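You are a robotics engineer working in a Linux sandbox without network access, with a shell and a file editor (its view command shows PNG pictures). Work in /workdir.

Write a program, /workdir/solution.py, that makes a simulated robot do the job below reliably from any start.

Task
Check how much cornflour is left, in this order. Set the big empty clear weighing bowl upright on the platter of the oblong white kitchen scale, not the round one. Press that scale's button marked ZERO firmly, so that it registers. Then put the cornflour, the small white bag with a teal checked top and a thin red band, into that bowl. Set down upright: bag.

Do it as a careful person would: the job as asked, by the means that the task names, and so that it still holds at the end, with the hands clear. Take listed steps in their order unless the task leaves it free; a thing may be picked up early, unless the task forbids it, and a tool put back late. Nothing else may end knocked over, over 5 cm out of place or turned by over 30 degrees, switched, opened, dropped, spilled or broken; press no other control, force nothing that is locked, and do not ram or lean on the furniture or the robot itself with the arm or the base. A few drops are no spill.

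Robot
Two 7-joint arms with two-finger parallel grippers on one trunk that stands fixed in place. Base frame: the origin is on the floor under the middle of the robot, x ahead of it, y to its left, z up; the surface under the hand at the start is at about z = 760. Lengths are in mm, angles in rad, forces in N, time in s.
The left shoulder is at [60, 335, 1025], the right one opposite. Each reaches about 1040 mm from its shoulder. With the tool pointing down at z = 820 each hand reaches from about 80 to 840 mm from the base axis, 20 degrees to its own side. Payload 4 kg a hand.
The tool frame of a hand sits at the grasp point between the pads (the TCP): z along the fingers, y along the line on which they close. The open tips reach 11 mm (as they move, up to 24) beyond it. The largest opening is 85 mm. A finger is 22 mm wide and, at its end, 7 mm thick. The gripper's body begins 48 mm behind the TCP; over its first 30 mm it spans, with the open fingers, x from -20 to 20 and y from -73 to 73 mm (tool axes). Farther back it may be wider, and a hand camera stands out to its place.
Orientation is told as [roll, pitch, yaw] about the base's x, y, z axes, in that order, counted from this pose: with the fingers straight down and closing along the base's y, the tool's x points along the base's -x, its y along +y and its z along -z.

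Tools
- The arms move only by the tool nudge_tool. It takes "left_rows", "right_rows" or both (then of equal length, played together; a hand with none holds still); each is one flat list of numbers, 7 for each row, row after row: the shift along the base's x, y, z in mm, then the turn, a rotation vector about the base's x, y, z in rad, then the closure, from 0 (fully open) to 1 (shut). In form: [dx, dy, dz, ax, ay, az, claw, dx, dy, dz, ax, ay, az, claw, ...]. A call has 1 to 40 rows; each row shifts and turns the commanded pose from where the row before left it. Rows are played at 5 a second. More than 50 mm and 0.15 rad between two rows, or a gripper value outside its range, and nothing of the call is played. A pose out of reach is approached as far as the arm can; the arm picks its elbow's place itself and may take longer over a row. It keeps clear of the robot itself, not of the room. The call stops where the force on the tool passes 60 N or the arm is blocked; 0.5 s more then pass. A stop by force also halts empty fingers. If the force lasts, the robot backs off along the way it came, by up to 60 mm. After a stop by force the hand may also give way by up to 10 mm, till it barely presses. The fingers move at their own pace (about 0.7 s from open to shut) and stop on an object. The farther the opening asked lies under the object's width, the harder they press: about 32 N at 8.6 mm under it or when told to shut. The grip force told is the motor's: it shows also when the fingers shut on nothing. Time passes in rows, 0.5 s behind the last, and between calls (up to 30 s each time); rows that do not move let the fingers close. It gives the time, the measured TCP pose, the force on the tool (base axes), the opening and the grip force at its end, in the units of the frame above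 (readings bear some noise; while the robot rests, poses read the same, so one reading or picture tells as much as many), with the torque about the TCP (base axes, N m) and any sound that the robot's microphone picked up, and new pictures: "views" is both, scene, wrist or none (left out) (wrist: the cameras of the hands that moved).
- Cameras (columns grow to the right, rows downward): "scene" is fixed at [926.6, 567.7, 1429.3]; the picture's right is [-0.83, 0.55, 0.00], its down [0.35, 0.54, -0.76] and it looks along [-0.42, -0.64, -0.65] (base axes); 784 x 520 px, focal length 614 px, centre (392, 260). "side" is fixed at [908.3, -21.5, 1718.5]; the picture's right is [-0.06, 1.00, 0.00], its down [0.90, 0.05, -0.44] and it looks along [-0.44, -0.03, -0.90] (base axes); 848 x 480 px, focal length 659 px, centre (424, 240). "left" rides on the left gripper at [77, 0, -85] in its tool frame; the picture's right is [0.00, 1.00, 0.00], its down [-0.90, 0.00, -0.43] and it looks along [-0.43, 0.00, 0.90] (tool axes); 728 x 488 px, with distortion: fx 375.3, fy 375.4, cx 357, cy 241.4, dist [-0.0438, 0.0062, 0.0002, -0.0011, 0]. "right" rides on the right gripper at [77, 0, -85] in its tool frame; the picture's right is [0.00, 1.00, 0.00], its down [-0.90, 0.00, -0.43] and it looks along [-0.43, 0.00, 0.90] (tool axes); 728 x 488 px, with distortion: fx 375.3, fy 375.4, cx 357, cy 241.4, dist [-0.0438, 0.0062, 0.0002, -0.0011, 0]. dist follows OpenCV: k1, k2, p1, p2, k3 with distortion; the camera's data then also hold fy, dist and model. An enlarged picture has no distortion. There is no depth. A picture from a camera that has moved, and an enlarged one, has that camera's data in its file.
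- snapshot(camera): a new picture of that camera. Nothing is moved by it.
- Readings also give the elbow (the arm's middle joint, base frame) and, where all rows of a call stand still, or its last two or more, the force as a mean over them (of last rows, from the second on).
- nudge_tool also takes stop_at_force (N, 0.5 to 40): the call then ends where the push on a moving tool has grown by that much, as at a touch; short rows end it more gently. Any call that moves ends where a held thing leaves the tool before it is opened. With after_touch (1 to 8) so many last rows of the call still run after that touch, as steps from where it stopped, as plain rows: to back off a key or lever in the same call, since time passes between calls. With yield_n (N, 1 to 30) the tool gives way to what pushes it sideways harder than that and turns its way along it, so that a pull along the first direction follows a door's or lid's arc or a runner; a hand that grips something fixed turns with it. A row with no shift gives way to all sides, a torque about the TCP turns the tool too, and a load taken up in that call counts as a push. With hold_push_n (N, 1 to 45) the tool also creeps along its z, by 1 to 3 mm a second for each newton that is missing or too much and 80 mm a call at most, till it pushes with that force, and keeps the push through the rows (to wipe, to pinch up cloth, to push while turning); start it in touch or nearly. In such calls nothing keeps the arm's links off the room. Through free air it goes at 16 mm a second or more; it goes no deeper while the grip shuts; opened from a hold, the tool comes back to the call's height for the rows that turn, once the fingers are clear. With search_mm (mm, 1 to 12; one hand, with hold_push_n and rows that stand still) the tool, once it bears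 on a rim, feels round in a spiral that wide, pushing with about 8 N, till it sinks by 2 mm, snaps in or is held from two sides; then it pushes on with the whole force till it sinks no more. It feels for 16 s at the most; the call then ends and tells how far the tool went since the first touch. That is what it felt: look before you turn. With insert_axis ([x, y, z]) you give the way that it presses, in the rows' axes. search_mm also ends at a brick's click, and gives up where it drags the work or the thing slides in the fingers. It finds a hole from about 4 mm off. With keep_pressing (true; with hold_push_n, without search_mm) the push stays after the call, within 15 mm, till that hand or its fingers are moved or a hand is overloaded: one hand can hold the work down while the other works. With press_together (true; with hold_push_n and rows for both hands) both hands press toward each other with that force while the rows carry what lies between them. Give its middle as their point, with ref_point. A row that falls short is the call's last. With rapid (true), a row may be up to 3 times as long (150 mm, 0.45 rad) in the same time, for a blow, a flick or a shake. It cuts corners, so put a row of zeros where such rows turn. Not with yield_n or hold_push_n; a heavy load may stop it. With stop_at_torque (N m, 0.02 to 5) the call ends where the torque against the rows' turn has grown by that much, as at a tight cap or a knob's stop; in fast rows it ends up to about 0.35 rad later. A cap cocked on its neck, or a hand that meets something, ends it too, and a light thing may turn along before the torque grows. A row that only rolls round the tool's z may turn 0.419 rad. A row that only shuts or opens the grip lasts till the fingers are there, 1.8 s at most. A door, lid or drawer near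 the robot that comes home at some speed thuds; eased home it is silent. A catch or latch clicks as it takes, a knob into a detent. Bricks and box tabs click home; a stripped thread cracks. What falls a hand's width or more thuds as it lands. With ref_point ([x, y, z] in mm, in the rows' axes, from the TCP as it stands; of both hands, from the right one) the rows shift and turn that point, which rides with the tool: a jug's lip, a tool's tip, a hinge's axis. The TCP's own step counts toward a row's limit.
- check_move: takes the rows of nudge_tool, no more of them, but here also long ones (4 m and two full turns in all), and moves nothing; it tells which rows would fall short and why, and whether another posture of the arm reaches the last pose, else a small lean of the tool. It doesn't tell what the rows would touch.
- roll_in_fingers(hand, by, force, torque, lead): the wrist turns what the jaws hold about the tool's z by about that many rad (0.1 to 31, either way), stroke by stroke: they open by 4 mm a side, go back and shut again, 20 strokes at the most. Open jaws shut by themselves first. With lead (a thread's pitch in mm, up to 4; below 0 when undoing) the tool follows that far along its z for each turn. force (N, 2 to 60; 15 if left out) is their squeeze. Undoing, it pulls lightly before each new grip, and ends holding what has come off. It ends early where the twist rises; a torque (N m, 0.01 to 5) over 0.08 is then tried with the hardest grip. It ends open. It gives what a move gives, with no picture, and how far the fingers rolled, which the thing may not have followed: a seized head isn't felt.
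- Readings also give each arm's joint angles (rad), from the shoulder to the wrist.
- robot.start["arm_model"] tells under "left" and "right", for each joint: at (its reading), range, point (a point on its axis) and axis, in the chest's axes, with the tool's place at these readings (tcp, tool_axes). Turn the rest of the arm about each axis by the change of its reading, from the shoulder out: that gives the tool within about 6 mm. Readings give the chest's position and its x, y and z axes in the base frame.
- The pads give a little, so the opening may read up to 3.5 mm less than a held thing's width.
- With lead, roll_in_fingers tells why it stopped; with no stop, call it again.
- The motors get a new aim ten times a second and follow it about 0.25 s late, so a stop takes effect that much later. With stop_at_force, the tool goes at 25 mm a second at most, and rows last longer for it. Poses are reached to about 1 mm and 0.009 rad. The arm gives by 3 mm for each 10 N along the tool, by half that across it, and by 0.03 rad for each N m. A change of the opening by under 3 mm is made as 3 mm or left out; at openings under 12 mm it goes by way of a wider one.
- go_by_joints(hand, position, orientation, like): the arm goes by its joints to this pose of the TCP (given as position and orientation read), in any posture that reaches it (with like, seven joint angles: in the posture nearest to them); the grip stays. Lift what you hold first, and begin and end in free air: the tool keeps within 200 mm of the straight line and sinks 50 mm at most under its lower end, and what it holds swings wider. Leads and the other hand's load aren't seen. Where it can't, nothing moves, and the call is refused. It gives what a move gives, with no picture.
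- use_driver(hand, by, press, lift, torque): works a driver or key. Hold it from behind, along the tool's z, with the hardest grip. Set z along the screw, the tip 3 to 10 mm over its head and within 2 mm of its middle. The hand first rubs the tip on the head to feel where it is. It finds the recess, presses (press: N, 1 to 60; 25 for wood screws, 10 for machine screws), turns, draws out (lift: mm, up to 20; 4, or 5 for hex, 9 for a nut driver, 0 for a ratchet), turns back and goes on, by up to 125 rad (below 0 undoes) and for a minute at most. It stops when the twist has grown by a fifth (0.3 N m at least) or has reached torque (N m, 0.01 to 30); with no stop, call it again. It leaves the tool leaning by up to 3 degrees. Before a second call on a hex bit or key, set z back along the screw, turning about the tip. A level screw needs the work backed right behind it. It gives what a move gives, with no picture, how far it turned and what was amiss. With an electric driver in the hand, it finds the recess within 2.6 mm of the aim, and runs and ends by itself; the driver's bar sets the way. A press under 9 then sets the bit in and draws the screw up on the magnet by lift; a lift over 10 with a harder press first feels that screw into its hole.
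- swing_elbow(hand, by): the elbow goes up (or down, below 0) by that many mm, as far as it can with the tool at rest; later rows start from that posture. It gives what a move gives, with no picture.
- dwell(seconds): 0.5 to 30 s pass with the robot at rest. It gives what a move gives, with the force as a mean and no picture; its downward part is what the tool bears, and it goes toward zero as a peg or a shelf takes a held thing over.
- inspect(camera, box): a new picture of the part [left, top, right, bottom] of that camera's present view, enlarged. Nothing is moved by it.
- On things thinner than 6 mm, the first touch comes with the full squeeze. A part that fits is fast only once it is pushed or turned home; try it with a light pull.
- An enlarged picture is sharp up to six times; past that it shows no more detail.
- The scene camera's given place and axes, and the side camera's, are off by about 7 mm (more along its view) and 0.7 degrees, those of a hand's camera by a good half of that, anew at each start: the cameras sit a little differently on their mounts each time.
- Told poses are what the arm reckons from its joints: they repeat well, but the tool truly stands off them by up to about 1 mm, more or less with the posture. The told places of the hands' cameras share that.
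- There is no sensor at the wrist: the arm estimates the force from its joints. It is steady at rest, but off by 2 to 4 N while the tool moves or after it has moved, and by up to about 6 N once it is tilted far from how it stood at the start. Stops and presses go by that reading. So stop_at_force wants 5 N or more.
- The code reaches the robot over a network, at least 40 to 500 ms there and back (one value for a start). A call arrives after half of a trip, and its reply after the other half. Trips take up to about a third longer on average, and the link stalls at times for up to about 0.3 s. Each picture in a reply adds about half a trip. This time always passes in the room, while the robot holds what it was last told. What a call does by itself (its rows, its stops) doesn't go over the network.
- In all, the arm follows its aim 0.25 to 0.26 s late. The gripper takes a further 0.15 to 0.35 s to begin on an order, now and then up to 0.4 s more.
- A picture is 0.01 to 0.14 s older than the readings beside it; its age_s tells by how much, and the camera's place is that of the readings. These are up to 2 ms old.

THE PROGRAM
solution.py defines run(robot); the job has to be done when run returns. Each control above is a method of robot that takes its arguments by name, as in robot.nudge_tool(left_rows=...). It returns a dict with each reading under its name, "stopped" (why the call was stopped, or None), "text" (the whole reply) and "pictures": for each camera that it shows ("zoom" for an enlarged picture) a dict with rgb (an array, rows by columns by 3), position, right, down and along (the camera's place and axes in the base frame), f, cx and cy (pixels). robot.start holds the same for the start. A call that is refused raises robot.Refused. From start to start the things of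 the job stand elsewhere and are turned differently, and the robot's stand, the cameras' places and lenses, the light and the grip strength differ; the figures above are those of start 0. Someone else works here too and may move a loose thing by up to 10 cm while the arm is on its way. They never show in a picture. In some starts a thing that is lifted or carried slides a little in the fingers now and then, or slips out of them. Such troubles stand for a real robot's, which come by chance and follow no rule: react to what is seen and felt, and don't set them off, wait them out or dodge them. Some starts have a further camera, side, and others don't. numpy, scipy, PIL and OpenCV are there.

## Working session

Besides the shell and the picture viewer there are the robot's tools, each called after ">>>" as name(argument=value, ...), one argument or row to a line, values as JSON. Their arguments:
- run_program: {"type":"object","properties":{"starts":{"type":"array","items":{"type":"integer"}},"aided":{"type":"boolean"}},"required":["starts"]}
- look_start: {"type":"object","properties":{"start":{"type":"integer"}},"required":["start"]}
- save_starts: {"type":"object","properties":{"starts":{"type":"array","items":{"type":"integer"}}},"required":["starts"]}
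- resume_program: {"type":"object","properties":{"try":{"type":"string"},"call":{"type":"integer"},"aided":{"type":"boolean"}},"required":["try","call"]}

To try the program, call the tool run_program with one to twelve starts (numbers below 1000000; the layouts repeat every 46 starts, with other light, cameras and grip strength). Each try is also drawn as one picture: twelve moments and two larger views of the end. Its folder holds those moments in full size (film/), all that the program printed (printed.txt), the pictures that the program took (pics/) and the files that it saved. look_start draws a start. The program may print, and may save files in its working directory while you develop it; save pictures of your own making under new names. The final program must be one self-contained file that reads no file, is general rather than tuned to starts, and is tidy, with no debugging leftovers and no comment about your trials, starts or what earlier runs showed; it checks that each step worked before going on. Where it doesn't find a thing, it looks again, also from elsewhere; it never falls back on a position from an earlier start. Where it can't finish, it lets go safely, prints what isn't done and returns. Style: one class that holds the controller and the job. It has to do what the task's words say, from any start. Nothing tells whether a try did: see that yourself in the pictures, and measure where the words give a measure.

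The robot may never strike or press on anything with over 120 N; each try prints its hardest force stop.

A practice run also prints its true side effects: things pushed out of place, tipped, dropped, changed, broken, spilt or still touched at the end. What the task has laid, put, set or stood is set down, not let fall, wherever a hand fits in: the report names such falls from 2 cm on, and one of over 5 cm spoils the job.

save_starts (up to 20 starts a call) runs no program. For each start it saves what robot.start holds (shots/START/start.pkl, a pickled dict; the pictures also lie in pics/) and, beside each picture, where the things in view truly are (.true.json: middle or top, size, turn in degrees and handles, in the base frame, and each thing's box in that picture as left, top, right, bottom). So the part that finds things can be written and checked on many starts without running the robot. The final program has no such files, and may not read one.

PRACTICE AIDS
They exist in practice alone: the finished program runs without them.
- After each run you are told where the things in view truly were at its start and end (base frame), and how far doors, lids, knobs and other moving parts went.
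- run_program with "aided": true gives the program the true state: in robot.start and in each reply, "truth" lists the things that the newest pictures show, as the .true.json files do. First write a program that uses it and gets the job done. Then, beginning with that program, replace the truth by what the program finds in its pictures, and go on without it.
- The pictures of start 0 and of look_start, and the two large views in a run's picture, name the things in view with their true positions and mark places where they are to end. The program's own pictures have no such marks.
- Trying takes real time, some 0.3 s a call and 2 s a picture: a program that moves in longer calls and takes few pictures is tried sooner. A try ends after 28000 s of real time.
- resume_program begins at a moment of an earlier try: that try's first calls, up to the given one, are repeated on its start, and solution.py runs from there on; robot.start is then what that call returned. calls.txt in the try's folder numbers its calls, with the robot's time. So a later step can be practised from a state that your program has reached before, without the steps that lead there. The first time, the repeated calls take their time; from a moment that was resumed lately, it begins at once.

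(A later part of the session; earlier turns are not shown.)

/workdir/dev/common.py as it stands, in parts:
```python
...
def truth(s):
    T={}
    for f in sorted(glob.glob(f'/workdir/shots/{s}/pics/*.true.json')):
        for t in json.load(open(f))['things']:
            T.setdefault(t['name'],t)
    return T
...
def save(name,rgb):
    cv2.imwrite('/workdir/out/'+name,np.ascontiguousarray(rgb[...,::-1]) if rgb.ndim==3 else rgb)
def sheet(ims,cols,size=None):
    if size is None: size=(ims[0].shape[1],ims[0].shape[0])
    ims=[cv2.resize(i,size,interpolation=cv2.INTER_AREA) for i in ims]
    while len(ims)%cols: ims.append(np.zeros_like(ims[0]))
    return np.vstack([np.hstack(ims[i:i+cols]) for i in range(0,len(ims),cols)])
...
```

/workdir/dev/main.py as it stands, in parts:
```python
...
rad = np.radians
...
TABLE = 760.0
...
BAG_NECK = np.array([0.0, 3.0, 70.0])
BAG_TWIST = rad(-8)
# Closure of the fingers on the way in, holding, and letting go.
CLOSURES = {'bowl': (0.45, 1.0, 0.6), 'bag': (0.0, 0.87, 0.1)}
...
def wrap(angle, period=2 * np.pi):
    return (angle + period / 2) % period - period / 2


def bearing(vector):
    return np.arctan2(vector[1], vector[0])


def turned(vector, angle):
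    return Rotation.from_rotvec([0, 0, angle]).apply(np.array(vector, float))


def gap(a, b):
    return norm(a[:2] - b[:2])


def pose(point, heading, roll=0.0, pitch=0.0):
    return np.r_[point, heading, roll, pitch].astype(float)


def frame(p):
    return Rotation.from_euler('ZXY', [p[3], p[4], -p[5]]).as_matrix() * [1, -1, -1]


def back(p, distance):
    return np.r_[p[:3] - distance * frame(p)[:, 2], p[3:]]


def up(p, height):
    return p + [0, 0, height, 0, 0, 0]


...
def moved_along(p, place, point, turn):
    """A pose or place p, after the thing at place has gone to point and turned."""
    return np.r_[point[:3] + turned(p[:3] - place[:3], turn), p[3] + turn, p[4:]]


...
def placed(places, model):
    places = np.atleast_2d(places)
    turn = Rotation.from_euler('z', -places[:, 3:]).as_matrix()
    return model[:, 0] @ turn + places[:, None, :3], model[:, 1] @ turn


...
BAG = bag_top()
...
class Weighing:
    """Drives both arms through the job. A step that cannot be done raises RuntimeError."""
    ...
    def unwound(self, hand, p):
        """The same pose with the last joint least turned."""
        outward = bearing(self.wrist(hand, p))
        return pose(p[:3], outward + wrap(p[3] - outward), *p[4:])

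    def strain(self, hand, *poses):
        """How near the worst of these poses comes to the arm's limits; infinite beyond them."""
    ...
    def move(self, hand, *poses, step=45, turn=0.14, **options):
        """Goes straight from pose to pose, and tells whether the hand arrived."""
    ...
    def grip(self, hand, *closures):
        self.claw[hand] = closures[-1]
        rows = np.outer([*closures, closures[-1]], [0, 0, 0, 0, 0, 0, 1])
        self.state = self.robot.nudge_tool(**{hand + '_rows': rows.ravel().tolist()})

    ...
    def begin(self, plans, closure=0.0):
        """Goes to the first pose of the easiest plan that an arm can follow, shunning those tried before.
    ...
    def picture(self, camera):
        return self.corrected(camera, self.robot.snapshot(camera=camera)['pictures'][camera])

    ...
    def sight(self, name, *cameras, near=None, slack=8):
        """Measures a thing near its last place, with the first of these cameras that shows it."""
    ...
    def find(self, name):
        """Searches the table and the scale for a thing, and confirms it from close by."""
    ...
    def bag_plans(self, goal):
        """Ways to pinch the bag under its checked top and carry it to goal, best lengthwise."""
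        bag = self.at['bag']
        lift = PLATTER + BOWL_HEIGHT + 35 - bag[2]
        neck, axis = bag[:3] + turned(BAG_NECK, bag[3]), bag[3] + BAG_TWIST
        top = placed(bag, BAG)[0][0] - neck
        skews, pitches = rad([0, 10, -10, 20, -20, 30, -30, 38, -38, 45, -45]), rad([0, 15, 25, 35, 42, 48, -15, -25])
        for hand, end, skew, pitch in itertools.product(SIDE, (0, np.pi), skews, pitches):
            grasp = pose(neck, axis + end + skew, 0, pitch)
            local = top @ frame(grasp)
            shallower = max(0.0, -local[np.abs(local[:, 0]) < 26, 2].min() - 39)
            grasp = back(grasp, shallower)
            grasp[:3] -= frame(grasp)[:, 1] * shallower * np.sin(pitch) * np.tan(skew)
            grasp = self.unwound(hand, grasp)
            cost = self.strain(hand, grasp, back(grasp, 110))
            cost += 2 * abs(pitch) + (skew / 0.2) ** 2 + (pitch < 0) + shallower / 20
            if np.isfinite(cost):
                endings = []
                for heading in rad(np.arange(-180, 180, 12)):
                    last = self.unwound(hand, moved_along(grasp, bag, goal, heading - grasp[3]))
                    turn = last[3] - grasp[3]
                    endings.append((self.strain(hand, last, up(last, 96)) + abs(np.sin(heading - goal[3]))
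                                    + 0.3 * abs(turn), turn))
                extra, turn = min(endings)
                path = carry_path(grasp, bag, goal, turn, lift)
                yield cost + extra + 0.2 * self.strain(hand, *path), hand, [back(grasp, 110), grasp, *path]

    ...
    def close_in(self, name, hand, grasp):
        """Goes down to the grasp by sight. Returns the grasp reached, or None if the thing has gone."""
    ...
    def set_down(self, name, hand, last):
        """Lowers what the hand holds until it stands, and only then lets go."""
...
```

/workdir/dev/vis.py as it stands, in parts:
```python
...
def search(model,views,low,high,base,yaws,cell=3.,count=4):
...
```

View /workdir/out/u8.png

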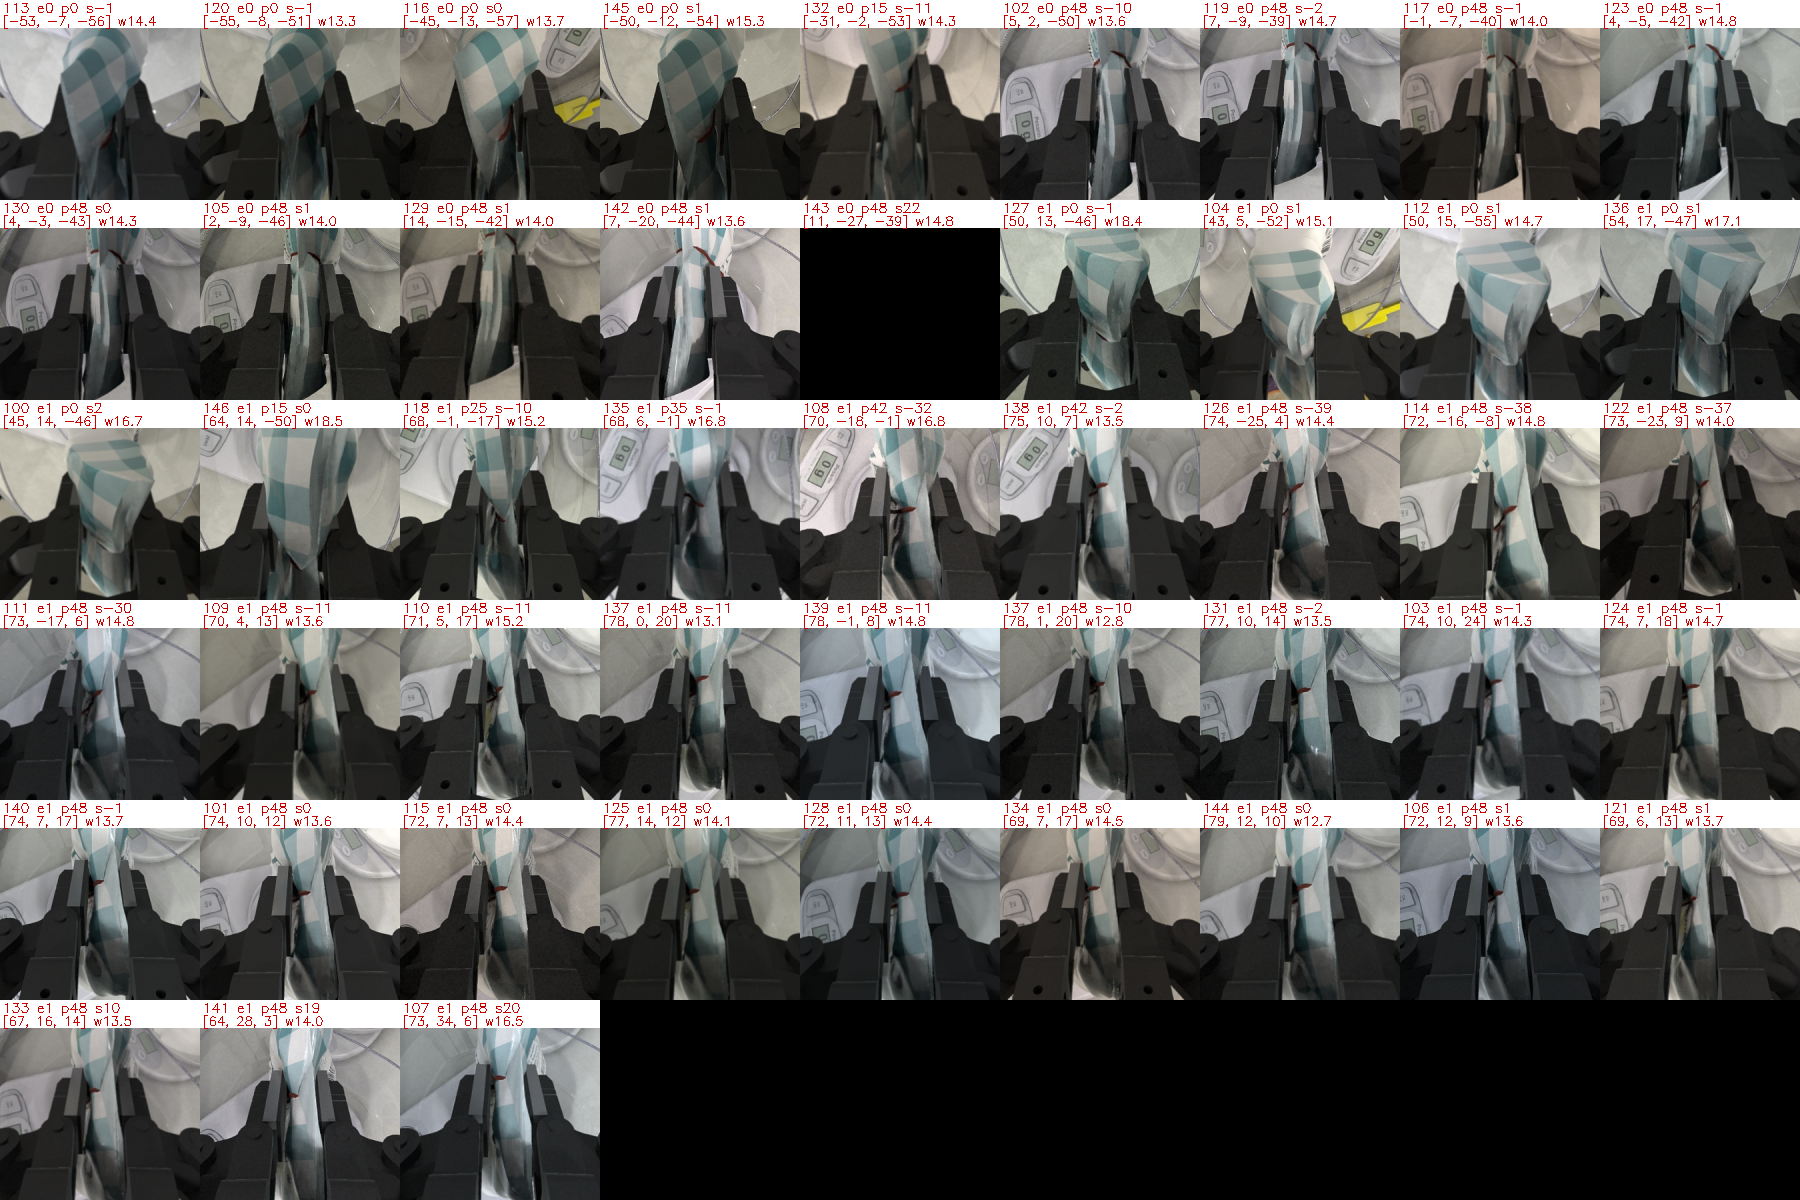

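```bash
cd /workdir; cat > dev/y7.py <<'E'

# ======== experiment ========
SETS=[[(0,48,-10),(0,48,-20),(0,48,0),(0,48,-30),(0,48,10),(0,48,-40),(0,48,10),(0,48,20),(0,48,20),(0,48,30)],
      [(0,35,-10),(0,35,0),(0,35,-25),(0,35,10),(0,35,-40),(0,35,20),(0,35,20),(0,35,30),(0,35,40)],
      [(0,25,0),(0,25,-25),(0,25,10),(0,25,-40),(0,25,20),(0,15,20),(0,15,35),(0,25,30),(0,25,40),(0,0,35)],
      [(1,48,-45),(1,48,30),(1,48,45),(1,35,-45),(1,35,45),(1,25,-40),(1,25,40),(1,15,40),(1,15,-40),(1,0,35)]]
def run(robot):
    w=Weighing(robot);hand='left'
    k=[0,46,92,184,230,276,322,368].index(STARTNO(robot))%4
    w.find('bag'); spot=np.array([715,265,TABLE]); H=rad(-5)
    def grasp_for(end,pitch,skew):
        bag=w.at['bag'];neck,axis=bag[:3]+turned(BAG_NECK,bag[3]),bag[3]+BAG_TWIST
        top=placed(bag,BAG)[0][0]-neck
        g=pose(neck,axis+end*np.pi+skew,0,pitch);local=top@frame(g)
        sh=max(0.0,-local[np.abs(local[:,0])<26,2].min()-39);g=back(g,sh)
        g[:3]-=frame(g)[:,1]*sh*np.sin(pitch)*np.tan(skew)
        return w.unwound(hand,g)
    T=SETS[k]
    first=min(((abs(grasp_for(e,0,0)[3]),e) for e in (0,1)))[1]
    for i,(e,p,s) in enumerate([(first,0,0)]+T):
        g=grasp_for(e,rad(p),rad(s))
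        if not w.begin([(0,hand,[back(g,110),g])])[0]: print('no way',e,p,s);return
        g2=w.close_in('bag',hand,g)
        if g2 is None:
            w.move(hand,back(g,110));w.sight('bag',hand);g=grasp_for(e,rad(p),rad(s));w.move(hand,back(g,110));g2=w.close_in('bag',hand,g)
            if g2 is None: print('gone',e,p,s);return
        g=g2;bag=w.at['bag'];corner=(bag[:3]+turned([-50,21,123] if e==0 else [46,4,100],bag[3])-g[:3])@frame(g)
        log=[]
        def note(): log.append('%.0f/%.0f%s'%(w.state['left_grip_width'],w.state['left_finger_force'],'!' if w.state['stopped'] else ''))
        w.grip(hand,0.87);note()
        w.move(hand,up(g,100),step=20);note()
        for d in (-120,100,0): w.move(hand,up(g,100)+[0,d,0,0,0,0],step=30);note()
        im=w.picture(hand)['rgb'][188:,207:507].copy();im[:24]=255
        cv2.putText(im,'e%d p%d s%d %s'%(e,p,s,np.round(corner).astype(int).tolist()),(2,18),0,.6,(200,0,0),2);cv2.imwrite('h%02d.png'%i,im[...,::-1])
        ne,_,ns=T[min(i,len(T)-1)]
        held_yaw=bag[3]+0.9*rad(s)
        want=H-ne*np.pi-rad(ns)-BAG_TWIST
        if i:want+=0
        turn=wrap(want-held_yaw)
        last=w.unwound(hand,moved_along(g,bag,spot,turn))
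        w.move(hand,up(last,100));w.set_down('bag',hand,last);w.at['bag']=np.r_[spot,want]
        ok=w.sight('bag',hand,slack=25)
        print(e,p,s,np.round(corner).astype(int).tolist(),' '.join(log),'off %.0f %.0f'%(gap(w.at['bag'],spot),np.degrees(wrap(w.at['bag'][3]-want))) if ok else 'LOST')
        if not ok:return
def STARTNO(robot):
    import os,re
    return int(re.search(r'start(\d+)',os.getcwd())[1]) if re.search(r'start(\d+)',os.getcwd()) else FIX
FIX=0
E
python3 - <<'E'
s=open('/workdir/dev/y7.py').read()
a=s.index('def STARTNO');s=s[:a]
s=s.replace("k=[0,46,92,184,230,276,322,368].index(STARTNO(robot))%4","k=K")
open('/workdir/dev/y7.py','w').write(s)
E
(cat dev/main.py dev/y7.py; echo "K=0") > solution.py
```

```text
(no output)
```

>>> run_program(
  starts=[0,46],
  aided=true,
)

```text
start 0: the program crashed; ended at 0 s after 0 calls; force stops 0; side effects: none; picture: runs/028_start0/film.png
truly, at the start (base frame, mm): weighing bowl middle [590.0, 69.0, 793.0], turned 134.0 degrees; scale platter top [700.0, -321.0, 800.0], turned -135.0 degrees; scale zero button middle [675.0, -220.0, 787.0], slid to -0.0 (shut 0.0, open 2.0); cornflour bag middle [712.0, 244.0, 822.0], turned -117.0 degrees; scale bowl top [590.0, 69.0, 764.0], turned 134.0 degrees; kitchen scale middle [707.0, -288.0, 780.0], turned 171.0 degrees; scale power button middle [761.0, -233.0, 787.0], slid to -0.0 (shut 0.0, open 2.0); round scale tare button middle [756.0, -410.0, 782.0], slid to -0.0 (shut 0.0, open 2.0); spatula middle [821.0, -146.0, 766.0], turned -48.0 degrees; round scale power button middle [782.0, -410.0, 782.0], slid to -0.0 (shut 0.0, open 2.0)
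truly, at the end (base frame, mm): weighing bowl middle [590.0, 69.0, 793.0], turned 134.0 degrees; scale platter top [700.0, -321.0, 800.0], turned -135.0 degrees; scale zero button middle [675.0, -220.0, 787.0], slid to -0.0 (shut 0.0, open 2.0); cornflour bag middle [712.0, 244.0, 822.0], turned -117.0 degrees; scale bowl top [590.0, 69.0, 764.0], turned 134.0 degrees; kitchen scale middle [707.0, -288.0, 780.0], turned 171.0 degrees; scale power button middle [761.0, -233.0, 787.0], slid to -0.0 (shut 0.0, open 2.0); round scale tare button middle [756.0, -410.0, 782.0], slid to -0.0 (shut 0.0, open 2.0); spatula middle [821.0, -146.0, 766.0], turned -48.0 degrees; round scale power button middle [782.0, -410.0, 782.0], slid to -0.0 (shut 0.0, open 2.0)
truly, parts that move: scale zero button slides from 0 (shut) to 2 (open) mm: -0 at the start, -0 to -0 on the way, -0 at the end; scale power button slides from 0 (shut) to 2 (open) mm: -0 at the start, -0 to -0 on the way, -0 at the end; round scale tare button slides from 0 (shut) to 2 (open) mm: -0 at the start, -0 to -0 on the way, -0 at the end; round scale power button slides from 0 (shut) to 2 (open) mm: -0 at the start, -0 to -0 on the way, -0 at the end
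Traceback (most recent call last):
  File "solution.py", line 880, in run
    w.find('bag'); spot=np.array([715,265,TABLE]); H=rad(-5)
    ~~~~~~^^^^^^^
  File "solution.py", line 615, in find
    if name != 'scale' and gap(guess, self.at['scale']) < 95:
                                      ~~~~~~~^^^^^^^^^
KeyError: 'scale'

start 46: the program crashed; ended at 0 s after 0 calls; force stops 0; side effects: none; picture: runs/028_start46/film.png
truly, at the start (base frame, mm): weighing bowl middle [590.0, 69.0, 793.0], turned 134.0 degrees; scale platter top [700.0, -321.0, 800.0], turned -135.0 degrees; scale zero button middle [675.0, -220.0, 787.0], slid to -0.0 (shut 0.0, open 2.0); cornflour bag middle [712.0, 244.0, 822.0], turned -117.0 degrees; scale bowl top [590.0, 69.0, 764.0], turned 134.0 degrees; kitchen scale middle [707.0, -288.0, 780.0], turned 171.0 degrees; scale power button middle [761.0, -233.0, 787.0], slid to -0.0 (shut 0.0, open 2.0)
truly, at the end (base frame, mm): weighing bowl middle [590.0, 69.0, 793.0], turned 134.0 degrees; scale platter top [700.0, -321.0, 800.0], turned -135.0 degrees; scale zero button middle [675.0, -220.0, 787.0], slid to -0.0 (shut 0.0, open 2.0); cornflour bag middle [712.0, 244.0, 822.0], turned -117.0 degrees; scale bowl top [590.0, 69.0, 764.0], turned 134.0 degrees; kitchen scale middle [707.0, -288.0, 780.0], turned 171.0 degrees; scale power button middle [761.0, -233.0, 787.0], slid to -0.0 (shut 0.0, open 2.0)
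truly, parts that move: scale zero button slides from 0 (shut) to 2 (open) mm: -0 at the start, -0 to -0 on the way, -0 at the end; scale power button slides from 0 (shut) to 2 (open) mm: -0 at the start, -0 to -0 on the way, -0 at the end
Traceback (most recent call last):
  File "solution.py", line 880, in run
    w.find('bag'); spot=np.array([715,265,TABLE]); H=rad(-5)
    ~~~~~~^^^^^^^
  File "solution.py", line 615, in find
    if name != 'scale' and gap(guess, self.at['scale']) < 95:
                                      ~~~~~~~^^^^^^^^^
KeyError: 'scale'
```

```bash
cd /workdir; sed -i "s/    w.find('bag'); spot/    w.find('scale'); w.find('bag'); spot/; s/k=K$/k=K+(abs(robot.start['left_position'][0]-523.9)>0.05)/" dev/y7.py; (cat dev/main.py dev/y7.py; echo "K=0") > solution.py; cat > dev/u9.py <<'E'
import sys; sys.path.insert(0,'/workdir/dev')
from common import *
fs=[f for p in sys.argv[1:] for f in sorted(glob.glob(f'/workdir/runs/{p}_*/h*.png')) if not f.endswith('h00.png')]
save('u9.png',sheet([cv2.imread(f)[...,::-1] for f in fs],7,(230,230)))
E
```

```text
(no output)
```

>>> run_program(
  starts=[0,46],
  aided=true,
)

```text
start 0: the program ran to its end; ended at 359 s after 217 calls; force stops 0; side effects: none; picture: runs/029_start0/film.png
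truly, at the start (base frame, mm): weighing bowl middle [590.0, 69.0, 793.0], turned 134.0 degrees; scale platter top [700.0, -321.0, 800.0], turned -135.0 degrees; scale zero button middle [675.0, -220.0, 787.0], slid to -0.0 (shut 0.0, open 2.0); cornflour bag middle [712.0, 244.0, 822.0], turned -117.0 degrees; scale bowl top [590.0, 69.0, 764.0], turned 134.0 degrees; kitchen scale middle [707.0, -288.0, 780.0], turned 171.0 degrees; scale power button middle [761.0, -233.0, 787.0], slid to -0.0 (shut 0.0, open 2.0); round scale tare button middle [756.0, -410.0, 782.0], slid to -0.0 (shut 0.0, open 2.0); spatula middle [821.0, -146.0, 766.0], turned -48.0 degrees; round scale power button middle [782.0, -410.0, 782.0], slid to -0.0 (shut 0.0, open 2.0)
truly, at the end (base frame, mm): weighing bowl middle [590.0, 69.0, 793.0], turned 134.0 degrees; scale platter top [700.0, -321.0, 800.0], turned -135.0 degrees; scale zero button middle [675.0, -220.0, 787.0], slid to -0.0 (shut 0.0, open 2.0); cornflour bag middle [721.0, 285.0, 822.0]; scale bowl top [590.0, 69.0, 764.0], turned 134.0 degrees; dough ball middle [998.0, 130.0, 773.0]; dough ball middle [973.0, 80.0, 773.0]
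truly, parts that move: scale zero button slides from 0 (shut) to 2 (open) mm: -0 at the start, -0 to -0 on the way, -0 at the end; scale power button slides from 0 (shut) to 2 (open) mm: -0 at the start, -0 to -0 on the way, -0 at the end; round scale tare button slides from 0 (shut) to 2 (open) mm: -0 at the start, -0 to -0 on the way, -0 at the end; round scale power button slides from 0 (shut) to 2 (open) mm: -0 at the start, -0 to -0 on the way, -0 at the end
1 0 0 [-45, 7, -30] 16/17 16/15 16/15 15/14 15/14 off 7 7
0 48 -10 [4, -6, -41] 14/10 14/10 14/10 14/10 14/10 off 6 6
0 48 -20 [4, -1, -41] 14/9 14/10 14/9 14/10 14/9 off 5 6
0 48 0 [5, -11, -41] 14/11 14/10 14/10 14/10 14/10 off 4 8
0 48 -30 [6, 3, -41] 14/9 14/11 14/11 14/11 14/11 off 14 6
0 48 10 [6, -16, -41] 14/10 14/11 14/10 14/11 14/10 off 10 5
0 48 -40 [8, 7, -41] 14/10 14/11 14/11 14/11 14/11 off 16 6
0 48 10 [6, -16, -41] 14/10 14/10 14/10 14/10 14/9 off 13 1
0 48 20 [9, -20, -41] 15/14 15/13 14/10 14/10 14/11 off 9 -2
0 48 20 [9, -20, -41] 14/8 14/9 13/7 16/14 17/19 off 21 -1
0 48 30 [13, -25, -41] 14/12 14/12 14/12 14/12 14/12 off 14 8

start 46: the program ran to its end; ended at 326 s after 198 calls; force stops 0; side effects: none; picture: runs/029_start46/film.png
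truly, at the start (base frame, mm): weighing bowl middle [590.0, 69.0, 793.0], turned 134.0 degrees; scale platter top [700.0, -321.0, 800.0], turned -135.0 degrees; scale zero button middle [675.0, -220.0, 787.0], slid to -0.0 (shut 0.0, open 2.0); cornflour bag middle [712.0, 244.0, 822.0], turned -117.0 degrees; scale bowl top [590.0, 69.0, 764.0], turned 134.0 degrees; kitchen scale middle [707.0, -288.0, 780.0], turned 171.0 degrees; scale power button middle [761.0, -233.0, 787.0], slid to -0.0 (shut 0.0, open 2.0)
truly, at the end (base frame, mm): weighing bowl middle [590.0, 69.0, 793.0], turned 134.0 degrees; scale platter top [700.0, -321.0, 800.0], turned -135.0 degrees; scale zero button middle [675.0, -220.0, 787.0], slid to -0.0 (shut 0.0, open 2.0); cornflour bag middle [722.0, 282.0, 823.0]; scale bowl top [590.0, 69.0, 764.0], turned 134.0 degrees
truly, parts that move: scale zero button slides from 0 (shut) to 2 (open) mm: -0 at the start, -0 to -0 on the way, -0 at the end; scale power button slides from 0 (shut) to 2 (open) mm: -0 at the start, -0 to -0 on the way, -0 at the end; round scale tare button slides from 0 (shut) to 2 (open) mm: -0 at the start, -0 to -0 on the way, -0 at the end; round scale power button slides from 0 (shut) to 2 (open) mm: -0 at the start, -0 to -0 on the way, -0 at the end
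1 0 0 [-45, 7, -30] 18/14 16/14 16/13 16/12 16/12 off 5 4
0 35 -10 [-13, -5, -41] 13/10 13/9 13/9 13/9 13/9 off 7 4
0 35 0 [-12, -11, -41] 13/8 14/8 14/8 13/7 13/8 off 3 2
0 35 -25 [-12, 4, -41] 13/8 13/7 13/7 13/8 13/8 off 5 1
0 35 10 [-10, -17, -41] 14/8 13/8 14/8 14/8 14/8 off 7 2
0 35 -40 [-8, 11, -41] 14/8 13/8 13/7 13/6 13/7 off 13 1
0 35 20 [-7, -22, -41] 14/9 14/9 14/10 14/10 14/10 off 10 1
0 35 20 [-7, -22, -41] 14/10 14/9 14/10 14/10 14/10 off 7 2
0 35 30 [-2, -27, -41] 14/9 13/9 13/8 13/9 13/8 off 10 8
0 35 40 [3, -32, -41] 13/10 13/9 13/9 13/9 13/9 off 15 1
```

```bash
cd /workdir; python3 dev/u9.py 029; (cat dev/main.py dev/y7.py; echo "K=2") > solution.py
```

```text
(no output)
```

View /workdir/out/u9.png

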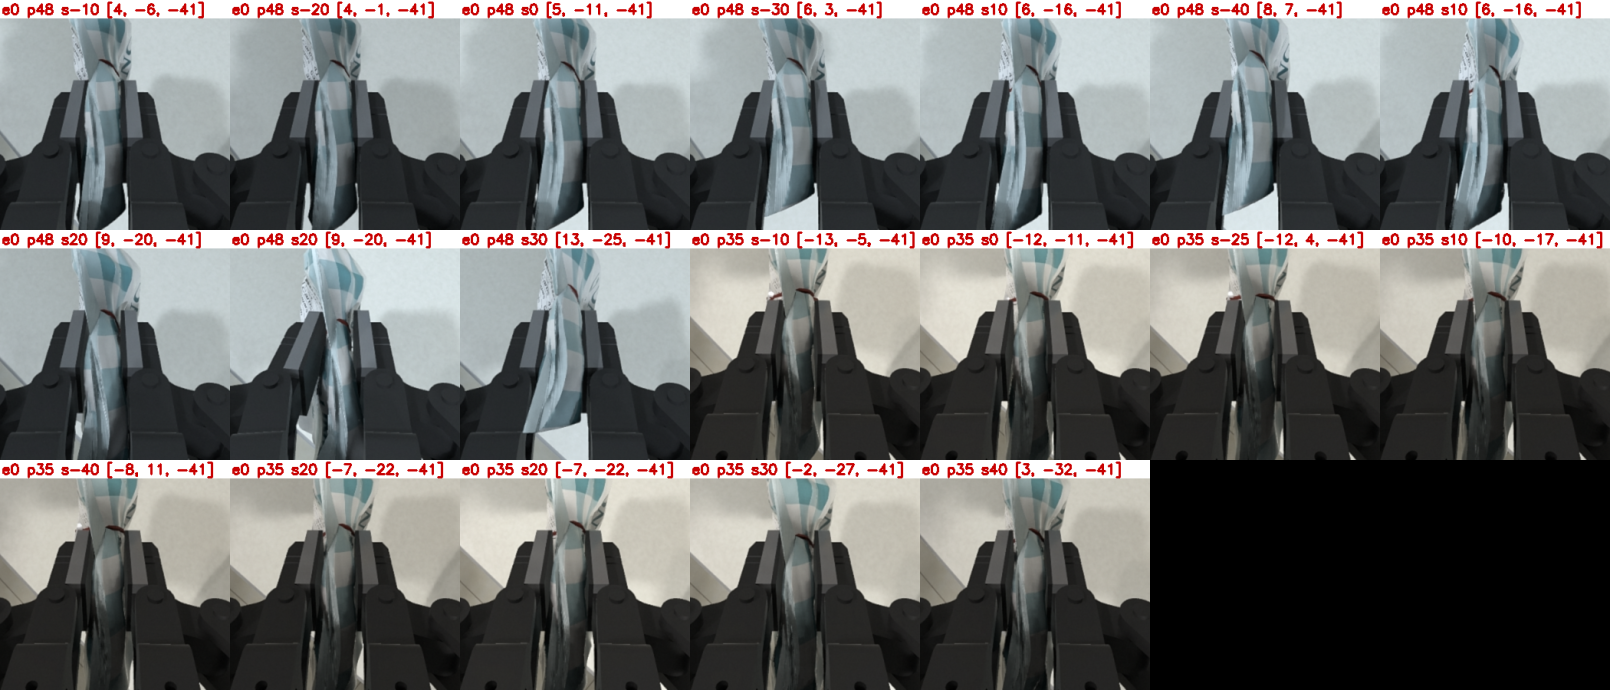

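>>> run_program(
  starts=[0,46],
  aided=true,
)

```text
start 0: the program ran to its end; ended at 346 s after 217 calls; force stops 0; side effects: none; picture: runs/030_start0/film.png
truly, at the start (base frame, mm): weighing bowl middle [590.0, 69.0, 793.0], turned 134.0 degrees; scale platter top [700.0, -321.0, 800.0], turned -135.0 degrees; scale zero button middle [675.0, -220.0, 787.0], slid to -0.0 (shut 0.0, open 2.0); cornflour bag middle [712.0, 244.0, 822.0], turned -117.0 degrees; scale bowl top [590.0, 69.0, 764.0], turned 134.0 degrees; kitchen scale middle [707.0, -288.0, 780.0], turned 171.0 degrees; scale power button middle [761.0, -233.0, 787.0], slid to -0.0 (shut 0.0, open 2.0); round scale tare button middle [756.0, -410.0, 782.0], slid to -0.0 (shut 0.0, open 2.0); spatula middle [821.0, -146.0, 766.0], turned -48.0 degrees; round scale power button middle [782.0, -410.0, 782.0], slid to -0.0 (shut 0.0, open 2.0)
truly, at the end (base frame, mm): weighing bowl middle [590.0, 69.0, 793.0], turned 134.0 degrees; scale platter top [700.0, -321.0, 800.0], turned -135.0 degrees; scale zero button middle [675.0, -220.0, 787.0], slid to -0.0 (shut 0.0, open 2.0); cornflour bag middle [714.0, 274.0, 823.0]; scale bowl top [590.0, 69.0, 764.0], turned 134.0 degrees; dough ball middle [998.0, 130.0, 773.0]; dough ball middle [973.0, 80.0, 773.0]; dough ball middle [1030.0, 94.0, 774.0]; dough ball middle [1005.0, 52.0, 774.0]; dough piece middle [940.0, -51.0, 770.0]; tray of dough balls middle [1090.0, 148.0, 774.0], turned -132.0 degrees; dough ball middle [1062.0, 66.0, 772.0]; dough ball middle [1040.0, 22.0, 773.0]; dough piece middle [902.0, -95.0, 772.0]; work tray middle [903.0, -98.0, 774.0], turned -131.0 degrees
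truly, parts that move: scale zero button slides from 0 (shut) to 2 (open) mm: -0 at the start, -0 to -0 on the way, -0 at the end; scale power button slides from 0 (shut) to 2 (open) mm: -0 at the start, -0 to -0 on the way, -0 at the end; round scale tare button slides from 0 (shut) to 2 (open) mm: -0 at the start, -0 to -0 on the way, -0 at the end; round scale power button slides from 0 (shut) to 2 (open) mm: -0 at the start, -0 to -0 on the way, -0 at the end
1 0 0 [-45, 7, -30] 16/17 16/15 15/14 15/13 15/14 off 7 0
0 25 0 [-25, -11, -42] 13/8 13/8 13/7 13/7 13/7 off 4 2
0 25 -25 [-24, 7, -42] 13/6 13/6 13/6 13/5 13/6 off 12 2
0 25 10 [-22, -18, -42] 13/6 14/7 13/6 14/7 14/7 off 6 9
0 25 -40 [-20, 16, -42] 14/11 14/11 14/11 14/11 14/11 off 2 11
0 25 20 [-19, -24, -42] 13/6 13/6 13/6 13/6 13/5 off 14 5
0 15 20 [-30, -27, -48] 14/9 14/9 14/9 13/8 13/8 off 6 7
0 15 35 [-21, -35, -42] 14/8 14/8 14/7 13/6 13/6 off 14 9
0 25 30 [-14, -30, -41] 14/6 14/6 14/6 14/6 14/6 off 9 9
0 25 40 [-7, -34, -41] 13/8 12/8 12/7 12/7 12/8 off 15 11
0 0 35 [-36, -39, -48] 14/12 14/12 14/12 14/11 14/12 off 1 7

start 46: the program ran to its end; ended at 275 s after 171 calls; force stops 0; side effects: none; picture: runs/030_start46/film.png
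truly, at the start (base frame, mm): weighing bowl middle [590.0, 69.0, 793.0], turned 134.0 degrees; scale platter top [700.0, -321.0, 800.0], turned -135.0 degrees; scale zero button middle [675.0, -220.0, 787.0], slid to -0.0 (shut 0.0, open 2.0); cornflour bag middle [712.0, 244.0, 822.0], turned -117.0 degrees; scale bowl top [590.0, 69.0, 764.0], turned 134.0 degrees; kitchen scale middle [707.0, -288.0, 780.0], turned 171.0 degrees; scale power button middle [761.0, -233.0, 787.0], slid to -0.0 (shut 0.0, open 2.0)
truly, at the end (base frame, mm): weighing bowl middle [590.0, 69.0, 793.0], turned 134.0 degrees; scale platter top [700.0, -321.0, 800.0], turned -135.0 degrees; scale zero button middle [675.0, -220.0, 787.0], slid to -0.0 (shut 0.0, open 2.0); cornflour bag middle [709.0, 265.0, 822.0]; scale bowl top [590.0, 69.0, 764.0], turned 134.0 degrees; dough piece middle [940.0, -51.0, 770.0]; dough piece middle [902.0, -95.0, 772.0]; work tray middle [903.0, -98.0, 774.0], turned -131.0 degrees
truly, parts that move: scale zero button slides from 0 (shut) to 2 (open) mm: -0 at the start, -0 to -0 on the way, -0 at the end; scale power button slides from 0 (shut) to 2 (open) mm: -0 at the start, -0 to -0 on the way, -0 at the end; round scale tare button slides from 0 (shut) to 2 (open) mm: -0 at the start, -0 to -0 on the way, -0 at the end; round scale power button slides from 0 (shut) to 2 (open) mm: -0 at the start, -0 to -0 on the way, -0 at the end
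1 0 0 [-45, 7, -30] 18/16 16/13 16/13 16/13 16/12 off 6 4
1 48 -45 [4, 37, -40] 18/15 18/15 18/15 16/17 16/17 off 6 1
1 48 30 [-6, -11, -41] 15/11 15/11 15/10 15/11 15/11 off 3 4
1 48 45 [-3, -22, -41] 24/3! 15/12 15/12 15/11 15/11 off 7 13
1 35 -45 [-5, 37, -40] 17/16 16/14 17/15 16/14 16/14 off 4 -0
1 35 45 [-13, -24, -41] 17/12! 16/14 16/14 15/13 16/13 off 13 11
1 25 -40 [-15, 35, -40] 18/16 18/16 18/15 16/14 16/14 off 4 -1
1 25 40 [-23, -23, -41] 18/16 18/16 16/15 16/13 16/14 off 5 4
gone 1 15 40
```

```bash
cd /workdir; python3 dev/u9.py 030
```

```text
(no output)
```

View /workdir/out/u9.png

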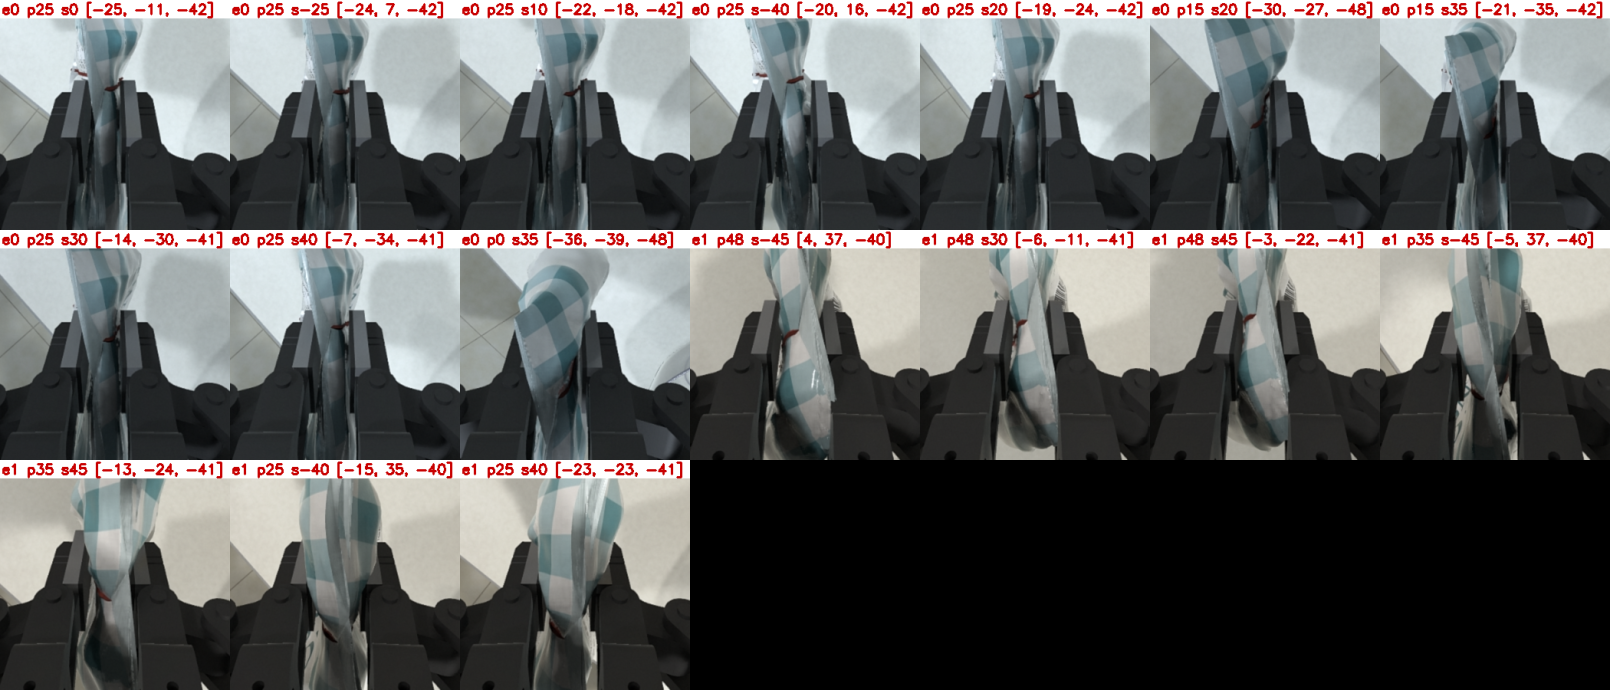

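```bash
cd /workdir; cp dev/main.py dev/main_v2.py; python3 - <<'E'
s=open('dev/main.py').read()
def rep(a,b):
    global s
    assert s.count(a)==1,a
    s=s.replace(a,b)
rep("BAG_TWIST = rad(-8)\n","BAG_TIP = np.array([-50.0, 21.0, 123.0])\nBAG_TWIST = rad(-8)\n")
rep('''        """Ways to pinch the bag under its checked top and carry it to goal, best lengthwise."""
''','''        """Ways to pinch the bag under its checked top and carry it to goal, best lengthwise.

        Where the bag's thin tip comes between the fingers' links it has to be central, or they catch it.
        """
''')
rep('''            cost = self.strain(hand, grasp, back(grasp, 110))
            cost += 2 * abs(pitch) + (skew / 0.2) ** 2 + (pitch < 0) + shallower / 20
            if np.isfinite(cost):
''','''            ahead, aside, _ = (bag[:3] + turned(BAG_TIP, bag[3]) - grasp[:3]) @ frame(grasp)
            snag = abs(aside) if -6 < ahead < 26 else 0
            cost = self.strain(hand, grasp, back(grasp, 110))
            cost += 2 * abs(pitch) + (skew / 0.2) ** 2 + (pitch < 0) + shallower / 20 + (snag / 7) ** 2
            if np.isfinite(cost) and snag < 13:
''')
open('dev/main.py','w').write(s)
E
cat > dev/v1.py <<'E'
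import sys; sys.path.insert(0,'/workdir/dev')
from common import *
import main as A, main_v2 as B
def best(M,bag,goal):
    w=M.Weighing.__new__(M.Weighing); w.at={'bag':bag}
    P=sorted((p for p in w.bag_plans(goal) if np.isfinite(p[0])),key=lambda p:p[0])
    if not P: return 'none'
    c,h,ps=P[0]; g=ps[1]; rel=M.wrap(g[3]-bag[3]-M.BAG_TWIST)
    return '%s e%d p%.0f s%.0f c%.1f n%d'%(h[0],abs(rel)>np.pi/2,np.degrees(g[5]),np.degrees(M.wrap(rel,np.pi)),c,len(P))
for s in range(46):
    T=truth(s); t=T['cornflour bag']; bag=np.r_[t['centre'][:2],760,np.radians(t['yaw'])]
    P=np.array(T['scale platter']['top']); z=np.array(T['scale zero button']['centre'])
    goal=np.r_[P[:2],804,A.bearing(z-P)+np.pi/2]
    a,b=best(B,bag,goal),best(A,bag,goal)
    if a.split(' c')[0]!=b.split(' c')[0] or float(b.split(' c')[1].split()[0])>12: print(s,bag[:2],t['yaw'],'|',a,'|',b)
E
python3 dev/v1.py
```

```text
4 [851. 321.] -40.0 | l e0 p48 s-0 c4.6 n14 | l e0 p48 s-10 c6.7 n4
5 [809. 417.] -73.0 | l e0 p48 s20 c8.8 n19 | l e1 p48 s-30 c10.5 n9
13 [854. 327.] -35.0 | l e0 p42 s0 c4.0 n22 | l e0 p35 s0 c5.1 n9
16 [383. 320.] -10.0 | r e0 p42 s10 c6.3 n39 | r e0 p35 s20 c6.4 n19
22 [964. 434.] -103.0 | l e1 p48 s-38 c15.5 n2 | l e1 p48 s-38 c15.5 n2
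25 [766. 374.] 43.0 | l e0 p48 s0 c4.3 n33 | l e0 p35 s0 c5.4 n20
27 [796. 326.] 74.0 | l e0 p48 s0 c4.8 n21 | l e0 p42 s-10 c5.9 n21
30 [905. 419.] -84.0 | l e1 p48 s-38 c15.4 n3 | l e1 p48 s-38 c15.4 n3
31 [810. 369.] 32.0 | l e0 p48 s0 c5.0 n22 | l e0 p48 s-10 c6.5 n12
34 [929. 408.] -93.0 | l e1 p48 s-38 c16.5 n2 | l e1 p48 s-38 c16.5 n2
37 [853. 533.] 66.0 | l e0 p48 s0 c4.4 n19 | l e0 p42 s-10 c5.8 n18
38 [925. 411.] 37.0 | l e0 p48 s0 c4.2 n21 | l e0 p42 s-10 c5.7 n18
```

```bash
cd /workdir; sed -i 's/snag = abs(aside) if -6 < ahead < 26 else 0/snag = abs(aside) if abs(ahead) < 26 else 0/' dev/main.py; python3 dev/v1.py; cat > dev/v2.py <<'E'
import sys; sys.path.insert(0,'/workdir/dev')
exec(open('/workdir/dev/v1.py').read().split('for s in range')[0])
for xy in ((930,420),(850,330),(810,420)):
  print(xy,[ (y,best(A,np.r_[xy,760,np.radians(y)],np.r_[700,-321,804,0.26]).split(' c')[0]) for y in range(-180,180,20)])
  print('  stage',[ (y,best(A,np.r_[xy,760,np.radians(y)],np.r_[560,60,760,0.26]).split(' c')[0]) for y in range(-100,120,20)])
E
python3 dev/v2.py
```

```text
4 [851. 321.] -40.0 | l e0 p48 s-0 c4.6 n14 | l e0 p48 s-10 c6.7 n4
5 [809. 417.] -73.0 | l e0 p48 s20 c8.8 n19 | l e1 p48 s-30 c10.5 n9
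13 [854. 327.] -35.0 | l e0 p42 s0 c4.0 n22 | l e0 p48 s-10 c5.8 n7
16 [383. 320.] -10.0 | r e0 p42 s10 c6.3 n39 | r e1 p42 s-30 c9.8 n13
22 [964. 434.] -103.0 | l e1 p48 s-38 c15.5 n2 | l e1 p48 s-38 c15.5 n2
25 [766. 374.] 43.0 | l e0 p48 s0 c4.3 n33 | l e0 p42 s-10 c5.7 n17
27 [796. 326.] 74.0 | l e0 p48 s0 c4.8 n21 | l e0 p42 s-10 c5.9 n20
30 [905. 419.] -84.0 | l e1 p48 s-38 c15.4 n3 | l e1 p48 s-38 c15.4 n3
31 [810. 369.] 32.0 | l e0 p48 s0 c5.0 n22 | l e0 p48 s-10 c6.5 n12
34 [929. 408.] -93.0 | l e1 p48 s-38 c16.5 n2 | l e1 p48 s-38 c16.5 n2
37 [853. 533.] 66.0 | l e0 p48 s0 c4.4 n19 | l e0 p42 s-10 c5.8 n17
38 [925. 411.] 37.0 | l e0 p48 s0 c4.2 n21 | l e0 p42 s-10 c5.7 n17
(930, 420) [(-180, 'l e1 p48 s0'), (-160, 'l e1 p48 s0'), (-140, 'l e1 p48 s0'), (-120, 'l e1 p48 s-10'), (-100, 'l e1 p48 s-30'), (-80, 'none'), (-60, 'none'), (-40, 'none'), (-20, 'l e0 p48 s0'), (0, 'l e0 p48 s-10'), (20, 'l e0 p48 s-10'), (40, 'l e0 p48 s-10'), (60, 'l e0 p48 s-10'), (80, 'l e0 p48 s-30'), (100, 'none'), (120, 'l e1 p48 s38'), (140, 'l e1 p48 s20'), (160, 'l e1 p48 s0')]
  stage [(-100, 'l e1 p48 s-30'), (-80, 'none'), (-60, 'none'), (-40, 'none'), (-20, 'l e0 p48 s0'), (0, 'l e0 p42 s-10'), (20, 'l e0 p42 s-10'), (40, 'l e0 p42 s-10'), (60, 'l e0 p48 s-10'), (80, 'l e0 p48 s-30'), (100, 'none')]
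(850, 330) [(-180, 'l e1 p48 s0'), (-160, 'l e1 p48 s0'), (-140, 'l e1 p48 s0'), (-120, 'l e1 p48 s0'), (-100, 'l e1 p48 s-20'), (-80, 'l e1 p48 s-38'), (-60, 'none'), (-40, 'l e0 p48 s-10'), (-20, 'l e0 p48 s-10'), (0, 'l e0 p48 s-10'), (20, 'l e0 p48 s-10'), (40, 'l e0 p48 s-10'), (60, 'l e0 p48 s-10'), (80, 'l e0 p48 s-20'), (100, 'l e1 p48 s30'), (120, 'l e1 p48 s10'), (140, 'l e1 p48 s0'), (160, 'l e1 p48 s0')]
  stage [(-100, 'l e1 p48 s-20'), (-80, 'l e1 p48 s-38'), (-60, 'none'), (-40, 'l e0 p48 s-10'), (-20, 'l e0 p35 s-10'), (0, 'l e0 p25 s-10'), (20, 'l e0 p25 s-10'), (40, 'l e0 p25 s-10'), (60, 'l e0 p35 s-10'), (80, 'l e0 p48 s-20'), (100, 'l e1 p48 s30')]
(810, 420) [(-180, 'l e1 p48 s0'), (-160, 'l e1 p48 s0'), (-140, 'l e1 p48 s0'), (-120, 'l e1 p48 s0'), (-100, 'l e1 p48 s-10'), (-80, 'l e1 p48 s-20'), (-60, 'l e1 p48 s-38'), (-40, 'l e0 p48 s-10'), (-20, 'l e0 p48 s-10'), (0, 'l e0 p48 s-10'), (20, 'l e0 p48 s-10'), (40, 'l e0 p48 s-10'), (60, 'l e0 p48 s-10'), (80, 'l e0 p48 s-10'), (100, 'l e0 p48 s-20'), (120, 'l e1 p48 s10'), (140, 'l e1 p48 s0'), (160, 'l e1 p48 s0')]
  stage [(-100, 'l e1 p35 s-10'), (-80, 'l e1 p48 s-20'), (-60, 'l e1 p48 s-38'), (-40, 'l e0 p35 s0'), (-20, 'l e0 p25 s-10'), (0, 'l e0 p15 s0'), (20, 'l e0 p15 s0'), (40, 'l e0 p15 s0'), (60, 'l e0 p25 s-10'), (80, 'l e0 p35 s-10'), (100, 'l e0 p48 s-20')]
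```

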